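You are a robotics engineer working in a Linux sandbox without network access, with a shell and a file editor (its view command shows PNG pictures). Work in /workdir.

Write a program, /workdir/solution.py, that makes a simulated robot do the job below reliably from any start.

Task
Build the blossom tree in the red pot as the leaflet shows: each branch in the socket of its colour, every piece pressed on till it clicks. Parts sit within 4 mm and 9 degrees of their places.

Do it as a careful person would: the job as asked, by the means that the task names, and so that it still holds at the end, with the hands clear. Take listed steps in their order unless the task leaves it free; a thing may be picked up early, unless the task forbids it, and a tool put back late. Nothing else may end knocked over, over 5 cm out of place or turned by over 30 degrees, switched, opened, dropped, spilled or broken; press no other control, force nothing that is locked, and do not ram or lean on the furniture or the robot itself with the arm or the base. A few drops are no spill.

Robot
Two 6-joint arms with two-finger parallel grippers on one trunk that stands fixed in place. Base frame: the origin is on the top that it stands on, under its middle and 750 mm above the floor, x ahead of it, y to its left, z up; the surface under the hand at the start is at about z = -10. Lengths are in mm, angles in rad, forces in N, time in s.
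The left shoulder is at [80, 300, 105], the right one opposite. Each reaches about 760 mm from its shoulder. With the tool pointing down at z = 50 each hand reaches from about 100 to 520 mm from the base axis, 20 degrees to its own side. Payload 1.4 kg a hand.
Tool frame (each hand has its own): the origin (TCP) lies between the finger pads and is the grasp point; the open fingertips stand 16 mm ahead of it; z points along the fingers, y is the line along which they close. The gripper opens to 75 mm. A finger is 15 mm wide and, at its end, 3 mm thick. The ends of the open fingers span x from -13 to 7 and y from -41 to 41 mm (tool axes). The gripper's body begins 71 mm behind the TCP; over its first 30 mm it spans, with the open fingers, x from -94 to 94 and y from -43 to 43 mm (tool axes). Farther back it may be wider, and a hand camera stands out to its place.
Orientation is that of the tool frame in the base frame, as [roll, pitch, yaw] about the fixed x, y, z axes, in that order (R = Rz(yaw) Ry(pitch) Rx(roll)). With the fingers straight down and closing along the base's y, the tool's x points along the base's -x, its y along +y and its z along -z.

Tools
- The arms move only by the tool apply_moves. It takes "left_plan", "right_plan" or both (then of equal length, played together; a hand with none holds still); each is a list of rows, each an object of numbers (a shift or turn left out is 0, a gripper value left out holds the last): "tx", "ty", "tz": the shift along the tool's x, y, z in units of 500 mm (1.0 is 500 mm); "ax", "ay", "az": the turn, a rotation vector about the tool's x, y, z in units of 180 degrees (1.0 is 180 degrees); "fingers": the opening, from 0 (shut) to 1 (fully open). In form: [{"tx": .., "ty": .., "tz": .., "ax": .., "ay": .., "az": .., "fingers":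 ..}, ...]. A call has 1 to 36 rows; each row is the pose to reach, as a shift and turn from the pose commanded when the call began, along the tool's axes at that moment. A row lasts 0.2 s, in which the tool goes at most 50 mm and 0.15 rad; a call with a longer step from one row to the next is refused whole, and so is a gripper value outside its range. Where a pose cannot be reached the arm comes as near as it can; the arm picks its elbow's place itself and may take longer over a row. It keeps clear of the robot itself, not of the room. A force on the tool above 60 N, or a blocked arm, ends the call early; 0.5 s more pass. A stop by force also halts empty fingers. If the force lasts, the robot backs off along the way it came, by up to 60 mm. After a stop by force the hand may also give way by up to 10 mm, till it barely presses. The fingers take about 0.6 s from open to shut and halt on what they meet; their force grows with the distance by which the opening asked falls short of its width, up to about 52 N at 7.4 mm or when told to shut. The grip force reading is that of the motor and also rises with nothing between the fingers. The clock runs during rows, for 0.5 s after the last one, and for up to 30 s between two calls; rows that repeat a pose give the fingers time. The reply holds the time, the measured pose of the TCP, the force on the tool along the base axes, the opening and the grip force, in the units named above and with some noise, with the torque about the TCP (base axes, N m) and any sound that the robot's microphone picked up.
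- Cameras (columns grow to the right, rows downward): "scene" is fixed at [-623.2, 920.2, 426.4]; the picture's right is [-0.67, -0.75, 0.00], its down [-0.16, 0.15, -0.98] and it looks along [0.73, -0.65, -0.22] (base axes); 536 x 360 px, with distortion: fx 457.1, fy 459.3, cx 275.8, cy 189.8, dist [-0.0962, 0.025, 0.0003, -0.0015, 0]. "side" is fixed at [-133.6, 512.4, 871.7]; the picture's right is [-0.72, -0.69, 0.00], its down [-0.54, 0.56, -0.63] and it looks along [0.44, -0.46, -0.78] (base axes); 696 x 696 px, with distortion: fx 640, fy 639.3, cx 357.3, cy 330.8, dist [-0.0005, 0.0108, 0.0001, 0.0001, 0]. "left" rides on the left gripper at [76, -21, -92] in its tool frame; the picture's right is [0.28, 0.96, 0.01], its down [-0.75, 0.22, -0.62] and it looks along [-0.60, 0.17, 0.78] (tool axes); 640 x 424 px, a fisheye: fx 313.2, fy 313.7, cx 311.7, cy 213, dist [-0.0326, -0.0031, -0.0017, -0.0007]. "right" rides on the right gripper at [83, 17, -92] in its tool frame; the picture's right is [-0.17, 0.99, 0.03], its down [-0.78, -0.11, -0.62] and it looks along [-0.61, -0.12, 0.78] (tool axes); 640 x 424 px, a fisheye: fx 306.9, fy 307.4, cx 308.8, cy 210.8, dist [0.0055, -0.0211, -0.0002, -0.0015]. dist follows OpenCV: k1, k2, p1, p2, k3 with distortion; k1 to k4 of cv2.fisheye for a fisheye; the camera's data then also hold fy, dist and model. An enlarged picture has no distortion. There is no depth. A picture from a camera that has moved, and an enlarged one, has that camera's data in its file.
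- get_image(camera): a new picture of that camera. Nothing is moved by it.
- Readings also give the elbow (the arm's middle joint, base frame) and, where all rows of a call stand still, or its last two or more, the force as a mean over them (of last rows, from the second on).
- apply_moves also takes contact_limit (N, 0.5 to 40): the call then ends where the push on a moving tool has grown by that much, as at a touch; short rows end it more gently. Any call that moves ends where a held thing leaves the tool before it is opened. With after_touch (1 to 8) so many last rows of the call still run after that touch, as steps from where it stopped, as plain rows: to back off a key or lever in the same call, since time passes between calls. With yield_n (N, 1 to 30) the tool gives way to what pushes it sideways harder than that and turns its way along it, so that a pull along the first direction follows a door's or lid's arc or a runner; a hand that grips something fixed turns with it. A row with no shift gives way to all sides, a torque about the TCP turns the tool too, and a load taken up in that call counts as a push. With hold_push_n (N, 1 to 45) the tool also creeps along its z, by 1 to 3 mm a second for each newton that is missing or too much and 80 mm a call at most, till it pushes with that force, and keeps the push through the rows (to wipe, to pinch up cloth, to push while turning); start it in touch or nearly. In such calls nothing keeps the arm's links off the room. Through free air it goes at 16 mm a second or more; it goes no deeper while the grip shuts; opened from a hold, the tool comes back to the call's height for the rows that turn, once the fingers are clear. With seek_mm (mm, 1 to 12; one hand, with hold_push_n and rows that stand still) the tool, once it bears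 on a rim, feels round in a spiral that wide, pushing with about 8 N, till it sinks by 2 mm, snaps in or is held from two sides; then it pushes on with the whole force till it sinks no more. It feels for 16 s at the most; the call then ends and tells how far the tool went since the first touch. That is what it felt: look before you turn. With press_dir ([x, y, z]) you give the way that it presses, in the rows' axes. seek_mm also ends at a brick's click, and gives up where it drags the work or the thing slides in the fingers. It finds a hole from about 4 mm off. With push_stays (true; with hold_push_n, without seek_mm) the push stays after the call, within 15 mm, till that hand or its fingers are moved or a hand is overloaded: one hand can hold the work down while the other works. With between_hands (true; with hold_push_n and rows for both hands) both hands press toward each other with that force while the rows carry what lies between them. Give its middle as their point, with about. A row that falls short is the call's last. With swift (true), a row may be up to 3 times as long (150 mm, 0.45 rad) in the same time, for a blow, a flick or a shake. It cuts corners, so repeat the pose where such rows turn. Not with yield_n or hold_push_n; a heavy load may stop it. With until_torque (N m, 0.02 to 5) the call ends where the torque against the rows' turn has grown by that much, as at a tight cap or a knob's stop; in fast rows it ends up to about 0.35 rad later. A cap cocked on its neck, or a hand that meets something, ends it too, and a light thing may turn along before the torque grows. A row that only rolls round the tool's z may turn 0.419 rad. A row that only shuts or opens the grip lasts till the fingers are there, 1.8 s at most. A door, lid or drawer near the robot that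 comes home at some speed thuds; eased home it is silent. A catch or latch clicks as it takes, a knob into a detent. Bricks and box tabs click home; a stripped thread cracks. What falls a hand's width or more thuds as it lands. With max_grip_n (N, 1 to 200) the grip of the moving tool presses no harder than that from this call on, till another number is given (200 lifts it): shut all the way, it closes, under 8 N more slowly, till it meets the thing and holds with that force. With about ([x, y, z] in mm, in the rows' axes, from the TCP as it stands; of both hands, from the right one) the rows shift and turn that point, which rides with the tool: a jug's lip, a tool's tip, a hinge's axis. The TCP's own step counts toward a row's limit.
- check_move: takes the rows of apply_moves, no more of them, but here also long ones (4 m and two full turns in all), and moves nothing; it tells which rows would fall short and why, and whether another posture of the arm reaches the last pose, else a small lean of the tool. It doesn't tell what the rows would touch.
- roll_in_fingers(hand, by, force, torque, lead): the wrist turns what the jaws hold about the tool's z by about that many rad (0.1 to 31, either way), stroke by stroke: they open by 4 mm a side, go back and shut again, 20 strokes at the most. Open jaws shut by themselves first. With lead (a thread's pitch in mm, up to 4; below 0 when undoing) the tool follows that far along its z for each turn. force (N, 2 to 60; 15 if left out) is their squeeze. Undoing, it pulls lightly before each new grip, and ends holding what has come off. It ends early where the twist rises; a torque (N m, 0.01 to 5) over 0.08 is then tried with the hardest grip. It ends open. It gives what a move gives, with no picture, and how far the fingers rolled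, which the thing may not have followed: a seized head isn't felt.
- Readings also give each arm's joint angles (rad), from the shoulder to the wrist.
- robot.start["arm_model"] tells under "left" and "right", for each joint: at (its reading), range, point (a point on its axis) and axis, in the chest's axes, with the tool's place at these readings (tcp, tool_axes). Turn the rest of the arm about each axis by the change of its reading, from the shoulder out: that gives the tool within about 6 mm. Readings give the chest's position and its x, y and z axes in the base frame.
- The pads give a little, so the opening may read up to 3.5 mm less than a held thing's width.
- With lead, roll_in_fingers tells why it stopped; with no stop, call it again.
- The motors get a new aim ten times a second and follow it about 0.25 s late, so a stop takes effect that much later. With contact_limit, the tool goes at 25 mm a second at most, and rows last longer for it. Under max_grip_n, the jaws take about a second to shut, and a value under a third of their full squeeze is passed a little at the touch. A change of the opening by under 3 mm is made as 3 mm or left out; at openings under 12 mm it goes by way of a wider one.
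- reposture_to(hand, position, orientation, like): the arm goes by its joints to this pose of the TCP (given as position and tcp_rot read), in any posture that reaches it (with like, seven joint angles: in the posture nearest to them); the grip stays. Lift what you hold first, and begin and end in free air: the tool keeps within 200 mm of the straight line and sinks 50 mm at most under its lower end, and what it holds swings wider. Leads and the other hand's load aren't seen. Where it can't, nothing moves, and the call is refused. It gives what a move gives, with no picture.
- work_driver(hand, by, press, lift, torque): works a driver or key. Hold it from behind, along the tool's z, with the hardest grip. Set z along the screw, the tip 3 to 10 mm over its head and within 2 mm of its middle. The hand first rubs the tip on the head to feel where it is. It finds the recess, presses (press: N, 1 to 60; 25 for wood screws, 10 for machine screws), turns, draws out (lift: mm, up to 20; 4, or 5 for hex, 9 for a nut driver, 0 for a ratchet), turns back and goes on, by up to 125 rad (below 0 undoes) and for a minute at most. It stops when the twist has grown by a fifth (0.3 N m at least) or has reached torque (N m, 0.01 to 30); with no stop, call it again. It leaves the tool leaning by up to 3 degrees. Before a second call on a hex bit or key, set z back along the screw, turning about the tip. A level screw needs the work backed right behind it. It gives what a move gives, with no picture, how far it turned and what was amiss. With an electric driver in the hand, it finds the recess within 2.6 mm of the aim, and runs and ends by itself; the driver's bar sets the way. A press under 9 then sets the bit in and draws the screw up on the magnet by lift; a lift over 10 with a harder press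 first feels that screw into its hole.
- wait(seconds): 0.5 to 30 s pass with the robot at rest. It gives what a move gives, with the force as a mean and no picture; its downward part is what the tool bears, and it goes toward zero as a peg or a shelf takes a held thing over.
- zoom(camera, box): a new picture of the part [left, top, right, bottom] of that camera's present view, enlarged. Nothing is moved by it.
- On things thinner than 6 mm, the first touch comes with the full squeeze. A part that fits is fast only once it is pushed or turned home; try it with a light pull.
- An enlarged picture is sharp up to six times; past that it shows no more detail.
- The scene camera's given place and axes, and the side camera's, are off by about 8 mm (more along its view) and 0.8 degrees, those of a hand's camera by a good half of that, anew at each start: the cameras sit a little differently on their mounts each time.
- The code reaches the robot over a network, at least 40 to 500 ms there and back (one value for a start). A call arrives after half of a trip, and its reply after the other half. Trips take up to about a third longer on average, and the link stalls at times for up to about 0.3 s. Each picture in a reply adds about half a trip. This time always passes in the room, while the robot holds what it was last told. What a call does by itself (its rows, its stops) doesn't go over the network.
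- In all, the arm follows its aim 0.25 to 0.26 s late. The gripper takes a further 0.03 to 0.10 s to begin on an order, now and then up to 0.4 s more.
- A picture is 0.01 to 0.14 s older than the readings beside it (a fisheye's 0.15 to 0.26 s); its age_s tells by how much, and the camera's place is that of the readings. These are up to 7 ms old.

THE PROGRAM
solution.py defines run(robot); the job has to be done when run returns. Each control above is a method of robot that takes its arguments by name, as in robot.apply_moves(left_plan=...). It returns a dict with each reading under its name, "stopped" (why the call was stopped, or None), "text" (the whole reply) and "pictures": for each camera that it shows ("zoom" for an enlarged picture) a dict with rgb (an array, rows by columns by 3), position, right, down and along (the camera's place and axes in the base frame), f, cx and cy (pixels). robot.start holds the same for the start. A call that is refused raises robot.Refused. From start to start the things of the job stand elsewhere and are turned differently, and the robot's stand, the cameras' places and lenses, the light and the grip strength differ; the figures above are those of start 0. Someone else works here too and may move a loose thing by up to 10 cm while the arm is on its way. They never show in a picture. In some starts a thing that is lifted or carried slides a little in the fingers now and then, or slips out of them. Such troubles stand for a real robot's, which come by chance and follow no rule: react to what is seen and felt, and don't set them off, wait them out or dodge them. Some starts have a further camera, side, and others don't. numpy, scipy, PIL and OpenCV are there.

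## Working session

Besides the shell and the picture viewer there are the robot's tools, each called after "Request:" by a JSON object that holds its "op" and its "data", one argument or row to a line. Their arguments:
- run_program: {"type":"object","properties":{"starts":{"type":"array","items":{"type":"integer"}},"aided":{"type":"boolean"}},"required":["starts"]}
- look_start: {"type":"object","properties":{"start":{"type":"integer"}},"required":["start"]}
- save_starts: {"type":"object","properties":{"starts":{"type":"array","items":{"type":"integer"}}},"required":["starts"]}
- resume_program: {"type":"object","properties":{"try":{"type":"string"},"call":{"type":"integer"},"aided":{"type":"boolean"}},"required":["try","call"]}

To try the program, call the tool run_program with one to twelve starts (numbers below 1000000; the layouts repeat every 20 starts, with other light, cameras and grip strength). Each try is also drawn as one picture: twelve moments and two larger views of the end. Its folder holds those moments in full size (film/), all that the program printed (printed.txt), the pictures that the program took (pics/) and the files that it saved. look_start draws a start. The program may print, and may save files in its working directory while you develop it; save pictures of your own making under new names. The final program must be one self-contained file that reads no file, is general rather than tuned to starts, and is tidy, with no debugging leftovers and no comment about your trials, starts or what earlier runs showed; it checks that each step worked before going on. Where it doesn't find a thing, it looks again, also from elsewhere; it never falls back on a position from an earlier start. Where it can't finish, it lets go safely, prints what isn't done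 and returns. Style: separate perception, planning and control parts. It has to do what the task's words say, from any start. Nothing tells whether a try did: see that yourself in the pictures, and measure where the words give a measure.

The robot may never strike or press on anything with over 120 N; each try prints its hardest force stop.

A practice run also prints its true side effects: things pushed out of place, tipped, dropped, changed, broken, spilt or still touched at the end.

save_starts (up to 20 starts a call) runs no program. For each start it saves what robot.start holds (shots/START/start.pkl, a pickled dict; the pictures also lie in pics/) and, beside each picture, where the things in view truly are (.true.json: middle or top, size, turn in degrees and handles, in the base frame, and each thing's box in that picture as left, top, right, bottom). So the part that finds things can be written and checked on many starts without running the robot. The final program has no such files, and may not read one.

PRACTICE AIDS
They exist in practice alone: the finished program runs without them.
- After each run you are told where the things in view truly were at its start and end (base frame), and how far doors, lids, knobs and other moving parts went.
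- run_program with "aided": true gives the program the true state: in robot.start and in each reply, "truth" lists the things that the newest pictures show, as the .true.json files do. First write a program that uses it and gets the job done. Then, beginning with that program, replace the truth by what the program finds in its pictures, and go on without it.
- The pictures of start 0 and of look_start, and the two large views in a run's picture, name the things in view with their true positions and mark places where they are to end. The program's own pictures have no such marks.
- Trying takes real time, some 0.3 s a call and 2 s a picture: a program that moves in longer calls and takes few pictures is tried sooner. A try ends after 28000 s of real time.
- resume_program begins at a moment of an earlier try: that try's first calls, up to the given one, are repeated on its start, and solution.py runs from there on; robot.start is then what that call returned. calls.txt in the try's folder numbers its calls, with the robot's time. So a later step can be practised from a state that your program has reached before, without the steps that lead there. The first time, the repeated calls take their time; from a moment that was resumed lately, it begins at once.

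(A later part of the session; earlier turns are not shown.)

```bash
cd /workdir; wc -l src/*.py; cat src/00_geometry.py src/10_robot.py src/20_kit.py
```

```text
   114 src/00_geometry.py
   149 src/10_robot.py
   198 src/20_kit.py
   641 src/30_perception.py
   264 src/40_planning.py
   212 src/50_control.py
   262 src/60_job.py
   584 src/70_fitting.py
   194 src/80_run.py
  2618 total
"""Builds the blossom tree in the red pot.

Parts of this file: geometry, the robot's and the kit's shapes, perception, planning, control
and the job itself.  Lengths are in mm, angles in rad and forces in N.
"""
from contextlib import ExitStack, contextmanager, suppress
from copy import copy
from functools import cache, partial
from operator import itemgetter

import cv2
import numpy as np
from scipy.interpolate import CubicSpline
from scipy.linalg import block_diag
from scipy.ndimage import gaussian_filter, map_coordinates
from scipy.spatial.distance import cdist
from scipy.spatial.transform import Rotation

# ======================================================================================
# Geometry
# ======================================================================================

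DEG = np.pi / 180
X, Y, Z = np.eye(3)
norm, first = np.linalg.norm, itemgetter(0)


def turn(vector):
    return Rotation.from_rotvec(vector).as_matrix()


def turn_vector(matrix):
    return Rotation.from_matrix(matrix[..., :3, :3]).as_rotvec()


def skew(v):
    return np.array([[0, -v[2], v[1]], [v[2], 0, -v[0]], [-v[1], v[0], 0]])


def about(axis, angle):
    """Rotation matrices about a unit axis, for one angle or many."""
    k, angle = skew(axis), np.asarray(angle, float)[..., None, None]
    return np.eye(3) + np.sin(angle) * k + (1 - np.cos(angle)) * (k @ k)


def pose(rotation=np.eye(3), at=(0, 0, 0)):
    at = np.asarray(at, float)
    out = np.zeros(np.broadcast_shapes(rotation.shape[:-2], at.shape[:-1]) + (4, 4))
    out[..., :3, :3], out[..., :3, 3], out[..., 3, 3] = rotation, at, 1
    return out


def upright(at, yaw=0.0):
    return pose(about(Z, yaw), at)


def small_pose(step):
    return pose(turn(step[..., 3:]), step[..., :3])


def inverse(frame):
    return pose(frame[:3, :3].T, -frame[:3, :3].T @ frame[:3, 3])


def carry(frame, points):
    """Points given in a frame (or in each of many), in the axes that the frame is given in."""
    if frame.ndim == 2:
        return np.asarray(points) @ frame[:3, :3].T + frame[:3, 3]
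    return points @ frame[..., :3, :3].swapaxes(-1, -2) + frame[..., None, :3, 3]


def raised(frame, height):
    return pose(at=np.multiply.outer(height, Z)) @ frame


def adjoint(frame):
    """Takes a small motion (shift, turn) in a frame's own axes to the outer axes."""
    out = np.zeros((6, 6))
    out[:3, :3] = out[3:, 3:] = frame[:3, :3]
    out[:3, 3:] = skew(frame[:3, 3]) @ frame[:3, :3]
    return out


def between(start, end, shares):
    """Poses on the straight way from start to end."""
    shares = np.asarray(shares, float)[:, None]
    spin = turn(shares * turn_vector(end[:3, :3] @ start[:3, :3].T))
    return pose(spin @ start[:3, :3], start[:3, 3] + shares * (end - start)[:3, 3])


def yaw_of(frame):
    return np.arctan2(frame[1, 0], frame[0, 0])


def lean_of(frame):
    return np.arccos(np.clip(frame[2, 2], -1, 1))


def unit(v):
    return v / norm(v, axis=-1, keepdims=True)


def angle_between(a, b):
    return np.arccos(np.clip((a * b).sum(-1), -1, 1))


def towards(start, goal, angle):
    """Rotations by some angles that take directions towards others."""
    return turn(unit(np.cross(start, goal) + 1e-9) * np.asarray(angle)[..., None])


def ring(count, phase=0.0):
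    angles = phase + np.arange(count) * 2 * np.pi / count
    return np.c_[np.cos(angles), np.sin(angles), np.zeros(count)]
# ======================================================================================
# The robot's shape
# ======================================================================================

SHOULDERS = {"left": np.array([60, 300, 105.1]), "right": np.array([60, -300, 105.1])}
JOINT_AXES = np.array([Z, Y, Y, Y, Z, X])
JOINT_POINTS = np.array([[0, 0, 0], [20, 0, 0], [20, 0, 264], [265, 0, 324], [339, 0, 324],
                         [339, 0, 324.0]])
TOOL_AT_ZERO = pose(about(Y, np.pi / 2), [505.3, 0, 280])
JOINT_LOW = np.array([-2.58, -1.535, -1.33, -1.535, -1.535, -2.059])
JOINT_HIGH = np.array([2.58, 2.059, 1.483, 1.535, 1.535, 2.059])
JOINT_STIFFNESS = np.array([80, 80, 80, 10, 10, 10]) * 1000.0  # N mm / rad
JOINT_FRICTION = np.array([0.26, 0.33, 0.07, 0.23, 0.19, 0.12]) * DEG  # as a lag behind the aim
SWING_BACKLASH = 0.12 * DEG
LINK_MASSES = [(1, 1.4, [20, 0, 132]), (2, 1.0, [140, 0, 315]), (3, 0.45, [320, 0, 350]),
               (4, 0.4, [370, 0, 324]), (5, 0.7, [420, 0, 315])]
FULL_OPENING = 75.0


def links(joints):
    """How each link has moved from the zero posture, in the shoulder's frame."""
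    out, frame = [], np.eye(4)
    for i, (axis, point) in enumerate(zip(JOINT_AXES, JOINT_POINTS)):
        rotation = about(axis, joints[..., i])
        frame = frame @ pose(rotation, point - rotation @ point)
        out.append(frame)
    return out


def tool_pose(joints):
    return links(joints)[-1] @ TOOL_AT_ZERO


def joint_twists(joints):
    """The motion that a turn of each joint causes, as columns, about the shoulder's origin."""
    return np.array([adjoint(frame) @ np.r_[np.cross(point, axis), axis]
                     for frame, axis, point in zip(links(joints), JOINT_AXES, JOINT_POINTS)]).T


def weight_torques(joints):
    """What the arm's own weight puts on each joint, in N m."""
    frames, twists, out = links(joints), joint_twists(joints), np.zeros(6)
    for link, mass, centre in LINK_MASSES:
        force = -9.81e-3 * mass * Z
        load = np.r_[force, np.cross(carry(frames[link], centre), force)]
        out[:link + 1] += (twists.T @ load)[:link + 1]
    return out


def joints_for(tool):
    """Elbow-up joint angles for tool poses in the shoulder's frame; NaN where out of reach."""
    wrist = tool[..., :3, 3] + tool[..., :3, :3] @ np.array([-44, 0, -166.3])
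    swing = np.arctan2(wrist[..., 1], wrist[..., 0])
    m = about(Z, -swing) @ tool[..., :3, :3] @ TOOL_AT_ZERO[:3, :3].T
    pitch = np.arctan2(-m[..., 2, 0], m[..., 0, 0])
    out = np.hypot(wrist[..., 0], wrist[..., 1]) - 74 * np.cos(pitch) - 20
    up = wrist[..., 2] + 74 * np.sin(pitch)
    upper, fore, span = 264, np.hypot(245, 60), np.hypot(out, up)
    with np.errstate(invalid="ignore"):
        rise = np.arctan2(up, out) + np.arccos((upper**2 + span**2 - fore**2) / (2 * upper * span))
    shoulder = np.pi / 2 - rise
    elbow = (np.arctan2(60, 245) - shoulder
             - np.arctan2(up - upper * np.sin(rise), out - upper * np.cos(rise)))
    return np.stack([swing, shoulder, elbow, pitch - shoulder - elbow,
                     np.arcsin(np.clip(m[..., 1, 0], -1, 1)),
                     np.arctan2(-m[..., 1, 2], m[..., 1, 1])], -1)


def joint_room(joints):
    """Distance to the nearest joint limit; negative beyond it or out of reach."""
    return np.nan_to_num(np.minimum(joints - JOINT_LOW, JOINT_HIGH - joints).min(-1), nan=-1)


def unfolded(joints):
    """How much farther than they must wrist and hand keep from the shoulder's post and its axis."""
    frames = links(np.nan_to_num(joints))
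    balls = [(frames[3], [[265, 0, 324], [302, 0, 324], [339, 0, 324]], 143),
             (frames[5], [[395, 0, 324], [450, 0, 324], [505, 0, 324]], 131)]
    out = (carry(frames[3], JOINT_POINTS[4:5])[..., 0, :] * frames[0][..., :3, 0]).sum(-1) - 65
    for frame, points, radius in balls:
        points = carry(frame, np.array(points, float))
        nearest = np.clip(points[..., 2:], -105, 0) * Z
        out = np.minimum(out, norm(points - nearest, axis=-1).min(-1) - radius)
    return out


def tool_turn(heading, tilt, roll=0.0):
    """Fingers down, then tilted to point towards the heading and rolled about it."""
    return about(Z, heading) @ about(X, roll) @ about(Y, -tilt) @ np.diag([-1.0, 1, -1])


def ball_row(start, end, count):
    """Balls (x, y, z, radius) from one to another."""
    return np.linspace(start, end, count)


LINK_BALLS = [
    ball_row([0, 0, -80, 60], [15, 0, 0, 62], 3),
    ball_row([20, 0, 45, 48], [20, 0, 264, 48], 7),
    np.vstack([[[20, 0, 264, 58], [60, 0, 310, 52]],
               ball_row([100, 0, 324, 42], [265, 0, 324, 44], 6)]),
    ball_row([300, 0, 350, 44], [339, 0, 380, 46], 2),
    ball_row([339, 0, 324, 44], [390, 0, 324, 38], 3),
]
# Sections of a finger: z, front x, back x, thickness.
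FINGER_SECTIONS = np.array([[15.8, 7, -4.2, 2.7], [-11, 7, -26.8, 7.5], [-41, 7, -56, 18],
                            [-72, 7, -94, 26]])
FINGERTIP = np.array([1.4, 0, 15.8])
PINCH = FINGERTIP - 7 * Z  # where things are held


def swivels(angles):
    """Turns about the line between the fingers' pads, in the tool's frame."""
    return pose(about(Y, angles), PINCH) @ pose(at=-PINCH)


def finger_solids(opening):
    solids = []
    for side in (1, -1):
        rims = [np.array([[x, side * (opening / 2 + y), z] for x in (front, back)
                          for y in (0, thick)]) for z, front, back, thick in FINGER_SECTIONS]
        solids += [(colour, np.vstack(rims[i:i + 2]))
                   for i, colour in enumerate(("finger", "robot", "robot"))]
    return solids


def finger_section(z):
    return [np.interp(-z, -FINGER_SECTIONS[:, 0], FINGER_SECTIONS[:, i]) for i in (1, 2, 3)]


def in_fingers(points, opening, margin=0.5):
    """Whether points in the tool's frame lie inside a finger."""
    x, y, z = points[..., 0], abs(points[..., 1]) - opening / 2, points[..., 2]
    front, back, thick = finger_section(z)
    return np.max([x - front, back - x, -y, y - thick, z - FINGERTIP[2]], 0) < margin


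def hand_balls(opening, camera_at):
    """Balls that cover the fingers, the gripper's body and the camera, in the tool's frame."""
    rows = []
    for z in (14.5, 11.5, 8, 4, -1, -7, -14, -22, -32, -44, -60):
        front, back, thick = finger_section(z)
        r, count = thick / 2, int((front - back) / (1.3 * thick)) + 1
        for y in (opening / 2 + r, -opening / 2 - r):
            rows.append(ball_row([front - r, y, z, 1.15 * r], [back + r, y, z, 1.15 * r], count))
    rows += [ball_row([x, -32, -86, 20], [x, 32, -86, 20], 4) for x in (-10, -44, -78)]
    lens = np.r_[camera_at + [8, 0, -8], 20]
    rows += [ball_row([5, 0, -105, 12], lens - [12, 0, 5, 7], 5), [lens]]
    return np.vstack(rows)
# ======================================================================================
# The kit's shapes, at nominal size; the true size is one common factor that is measured
# ======================================================================================

# How each material looks: hue and its tolerance (degrees), least and most saturation, least and
# most brightness.
HUES = {
    "bark": (18, 16, 0.25, 0.6, 0, 115), "pin": (72, 16, 0.35, 0.85, 50, 999),
    "red": (358, 17, 0.45, 1, 0, 999), "blue": (222, 22, 0.45, 1, 0, 999),
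    "green": (130, 24, 0.42, 1, 0, 999), "white": (0, 180, 0, 0.14, 110, 999),
    "stem": (95, 28, 0.42, 1, 0, 130), "petal": (49, 12, 0.6, 1, 0, 999),
    "leaf": (112, 26, 0.45, 1, 0, 999), "dark": (25, 40, 0, 0.5, 0, 90),
    "finger": (0, 180, 0, 0.15, 0, 90),
}
MATERIALS = list(HUES) + ["robot", "plain"]  # the last two only hide what lies behind them
PLAIN = MATERIALS.index("plain")


class Shape:
    """Convex solids for the cameras, balls and boxes for the planner, and colour probes.

    A probe (point, material, weight) tells what a search should or should not see at a point.
    """

    def __init__(self, solids, balls=(), boxes=(), probes=()):
        self.materials = np.array([MATERIALS.index(material) for material, _ in solids])
        self.points = np.vstack([points for _, points in solids])
        self.starts = np.cumsum([0] + [len(points) for _, points in solids])
        self.centre = (self.points.min(0) + self.points.max(0)) / 2
        self.size = 2 * norm(self.points - self.centre, axis=1).max()
        self.balls = np.vstack(balls) if len(balls) else np.zeros((0, 4))
        self.boxes, self.probes = list(boxes), list(probes)


def lathe(profile, at=(0, 0, 0)):
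    return np.vstack([1.008 * r * ring(20) + z * Z for r, z in profile]) + at


def block(levels, frame=np.eye(4)):
    return carry(frame, [[i * x, j * y, z] for x, y, z in levels for i in (1, -1) for j in (1, -1)])


def oval(levels, count=72):
    rim = ring(count) / norm(ring(count), 3.94, axis=1, keepdims=True)
    return np.vstack([rim * [x, y, 0] + z * Z for x, y, z in levels])


def box(low, high):
    """A box for the planner: its middle's frame and its half sizes."""
    return pose(at=np.add(low, high) / 2), np.subtract(high, low) / 2


def balls_at(centres, radius):
    return np.c_[centres, np.full(len(centres), radius)]


def limb_curve(knots):
    return CubicSpline(np.linspace(0, 1, len(knots)), knots)


def limb(knots, pieces, material="bark"):
    """Solids and balls of a bent limb through knots (x, y, z, radius)."""
    curve, shares = limb_curve(knots), np.linspace(0, 1, pieces + 1)
    along = unit(curve(shares, 1)[:, :3])
    u = unit(np.cross(along, np.cross(along[0], along[-1] + [0.013, 0.017, 0.01])))
    rims = [c[:3] + 1.008 * c[3] * ring(20) @ np.array([a, b, Z])
            for c, a, b in zip(curve(shares), u, np.cross(along, u))]
    return ([(material, np.vstack(rims[i:i + 2])) for i in range(pieces)],
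            curve(np.linspace(0, 1, 2 * pieces)))


PIN_HEIGHT, COLLAR_HEIGHT = 8.8, 4.5


def twig(knots, pieces=6):
    """A limb that ends in a collar with an upright pin."""
    solids, balls = limb(knots, pieces)
    pin = knots[-1, :3] + COLLAR_HEIGHT * Z
    solids += [("pin", lathe([(1.95, 0), (1.95, 6.4), (1.56, 7.8), (0.88, PIN_HEIGHT)], pin)),
               ("bark", lathe([(4.0, -COLLAR_HEIGHT), (4.45, -1.6), (4.45, 0)], pin))]
    probes = [(b[:3], "bark", 0.3) for b in balls[1::2]] + [(pin + 4 * Z, "pin", 1.0)]
    return solids, np.vstack([balls, [*(pin - 2 * Z), 5], [*(pin + 6 * Z), 3]]), probes


BRANCH_LENGTHS = {"red": 100.9, "blue": 95.7, "white": 88.75, "green": 82.9}
BRANCH_PINS = {"tip": (100, 0, 38.6), "left": (48.8, 26.5, 44.7), "right": (49.8, -27.6, 32.7)}
BRANCH_LIMBS = {
    "tip": [(6.25, -0.25, 9.5, 5.07), (16.7, 1.84, 11.0, 5.25), (35.6, 1.55, 12.7, 4.58),
            (58, -3.1, 13.1, 4.32), (84, -0.7, 16.85, 3.78)],
    "left": [(29.1, 2.9, 12.9, 4.04), (42.9, 19.6, 22.9, 3.47)],
    "right": [(29.7, 0.6, 12.3, 3.96), (43.4, -19.25, 11.1, 3.51)],
}
BRANCH_PEG, BRANCH_CUBE_TOP, BRANCH_IN_RACK = 15.0, 14.4, 20.5


def branch_stretch(colour):
    return np.array([BRANCH_LENGTHS[colour] / 100, 1, 1, 1])


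def branch_pin(colour, name):
    return BRANCH_PINS[name] * branch_stretch(colour)[:3]


def branch_knots(colour, name):
    end = branch_pin(colour, name) - COLLAR_HEIGHT * Z
    return np.vstack([BRANCH_LIMBS[name] * branch_stretch(colour), [*end, 3.18]])


def branch_shape(colour):
    """The origin is under the middle of the coloured cube; x runs outwards along the limb."""
    stretch = branch_stretch(colour)
    solids = [(colour, block([(6.74, 6.44, 0), (6.74, 6.44, 12.4), (5.1, 4.45, BRANCH_CUBE_TOP)]))]
    balls = [balls_at(block([(3.4, 3.1, 3.3), (3.4, 3.1, 10.5)]), 4),
             ball_row([0, 0, -4, 4], [0, 0, 4 - BRANCH_PEG, 4], 2)]
    probes = [(3.5 * side + 9 * Z, colour, 1.0) for side in ring(4)]
    probes += [(20 * side + 7 * Z, colour, -0.3) for side in ring(6)]
    for name in BRANCH_LIMBS:
        part = twig(branch_knots(colour, name), 10 if name == "tip" else 6)
        solids, balls, probes = solids + part[0], balls + [part[1]], probes + part[2]
    probes += [(np.array([x, y, 14]) * stretch[:3], "bark", -0.5)
               for x in (14, 72, 84) for y in (-13, 13)]
    return Shape(solids, balls, probes=probes)


TRUNK_STEM = [(1.7, 6.4, 4.8, 10.1), (-1.35, -3.2, 26.7, 10.8), (-1.0, 0, 48.8, 9.5),
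              (1.4, 3.0, 70.8, 8.5), (-2.3, -5.0, 92.7, 5.4)]
CROWN_PINS = {"left": np.array([-7.24, 24.02, 129.56]), "right": np.array([-4.46, -24.5, 117.72])}
CROWN_LIMBS = {"left": [(0.1, -0.16, 89.9, 5.5), (-4.7, 16.3, 108.1, 4.3)],
               "right": [(-0.1, -2.0, 89.1, 5.4), (-3.1, -17.9, 98.2, 4.4)]}
SOCKETS = {"red": upright((-15.24, -26.48, 37.29), -119.75 * DEG),
           "blue": upright((-12.36, 27.96, 46.98), 113.7 * DEG),
           "white": upright((21.92, -20.87, 62.89), -43.5 * DEG),
           "green": upright((23.02, 19.88, 72.61), 40.0 * DEG)}
TRUNK_PEG, TRUNK_IN_STAND, TRUNK_FORK = 19.8, 23.6, np.array([-1.0, -2.0, 96.0])


def trunk_shape():
    """The origin is under the middle of the foot; the axes are those of the pot."""
    solids, stem = limb(TRUNK_STEM, 10)
    solids.append(("bark", lathe([(15, 0), (11.2, 16)], -0.3 * X)))
    balls = [stem, balls_at(9 * ring(8) + 4 * Z, 6),
             ball_row([0, 0, -5, 8], [0, 0, 6 - TRUNK_PEG, 8], 2)]
    probes = [(b[:3], "bark", 0.3) for b in stem[::2]]
    for name, knots in CROWN_LIMBS.items():
        part = twig(np.vstack([knots, [*(CROWN_PINS[name] - COLLAR_HEIGHT * Z), 2.84]]))
        solids, balls, probes = solids + part[0], balls + [part[1]], probes + part[2]
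    for colour, seat in SOCKETS.items():
        x, y, z = seat[:3, 3]
        solids.append((colour, block([(7.5, 6.6, -17.6), (8.1, 7.15, -16.6), (8.1, 7.15, -0.7),
                                      (7.4, 6.5, 0)], seat)))
        stub = limb([(0.2 * x, 0.2 * y, z - 30, 5.5), (0.6 * x, 0.6 * y, z - 27, 5),
                     (x, y, z - 21, 4)], 3, "plain")
        solids += stub[0]
        balls += [stub[1], balls_at(block([(4.1, 3.2, -4.2), (4.1, 3.2, -13.4)], seat), 4.8)]
        probes += [(seat[:3, 3] - 7 * Z + 4 * side, colour, 0.5) for side in ring(4)]
    return Shape(solids, balls, probes=probes)


POT_HEIGHT, POT_FOOT, POT_LEAST_WEIGHT = 44.4, (49.25, 66.6), 7.2


def pot_shape():
    """The origin is on top of the socket; the front, with the yellow mark, faces along -x."""
    solids = [("red", oval([(62, 83.6, -1.2), (62.9, 84.74, -2.55), (62.3, 84.6, -7.8)])),
              ("plain", oval([(59.8, 82.9, -6.6), (*POT_FOOT, -POT_HEIGHT)])),
              ("dark", block([(10.4, 12.3, -3.8), (10.4, 12.3, -0.4), (10, 11.9, 0)]))]
    probes = [(p, "red", 1.0) for p in oval([(57, 79, 0)], 24)]
    probes += [(p, "red", -0.7) for p in oval([(71, 93, 0)], 24)]
    probes += [(p, "red", -0.4) for p in oval([(38, 58, 0), (20, 30, 0)], 12)]
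    return Shape(solids, boxes=[box((-62, -84, -POT_HEIGHT), (62, 84, 1))], probes=probes)


# Rings of five petals: distance and height of a petal's middle, half its length, its slope, and
# the turn of the ring.
PETAL_RINGS = [(8.63, 14.36, 8.0, 0.5, 0.0), (6.94, 17.1, 8.47, 0.7, 36 * DEG)]
PETALS = {"blossom": ("petal", 6.9), "sprig": ("leaf", 4.0)}  # material and half width
FLOWER_STEM = [(4.44, 0), (4.78, 6.7), (7.1, 11.6)]
FLOWER_HEAD, FLOWER_WIDTH, BOARD_HEIGHT = 18.0, 27.8, 10.0
FLOWER_RESTS = (0, 56, 90, 180)  # the leans at which a flower can lie, in degrees


def flower_shape(kind, pinch=X, ratio=1.0):
    """The origin is under the middle of the stem.  A grip squashes it to a ratio along a line."""
    material, width = PETALS[kind]
    solids = [("stem", lathe(FLOWER_STEM[i:i + 2])) for i in range(len(FLOWER_STEM) - 1)]
    solids.append((material, lathe([(5.2, 12.6), (3.7, 20)])))
    for out, up, length, slope, phase in PETAL_RINGS:
        petal = np.vstack([ring(12) * [length, width, 0] + z * Z for z in (-0.27, 0.27)])
        petal = carry(pose(about(Y, -slope), (out, 0, up)), petal)
        solids += [(material, petal @ about(Z, phase + k * 72 * DEG).T) for k in range(5)]
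    squash = np.eye(3) - (1 - ratio) * np.outer(pinch, pinch)
    balls = [[0, 0, 4.5, 5], [0, 0, 14, 8], balls_at(10.5 * ring(10) + FLOWER_HEAD * Z, 5)]
    return Shape([(material, points @ squash) for material, points in solids], balls)


def board_balls(pegs):
    """Balls for the flowers' board and the pegs on it, given their feet."""
    return np.vstack([balls_at(pegs + 5 * Z, 3.5), balls_at(pegs - 80 * Z, 80)])
```

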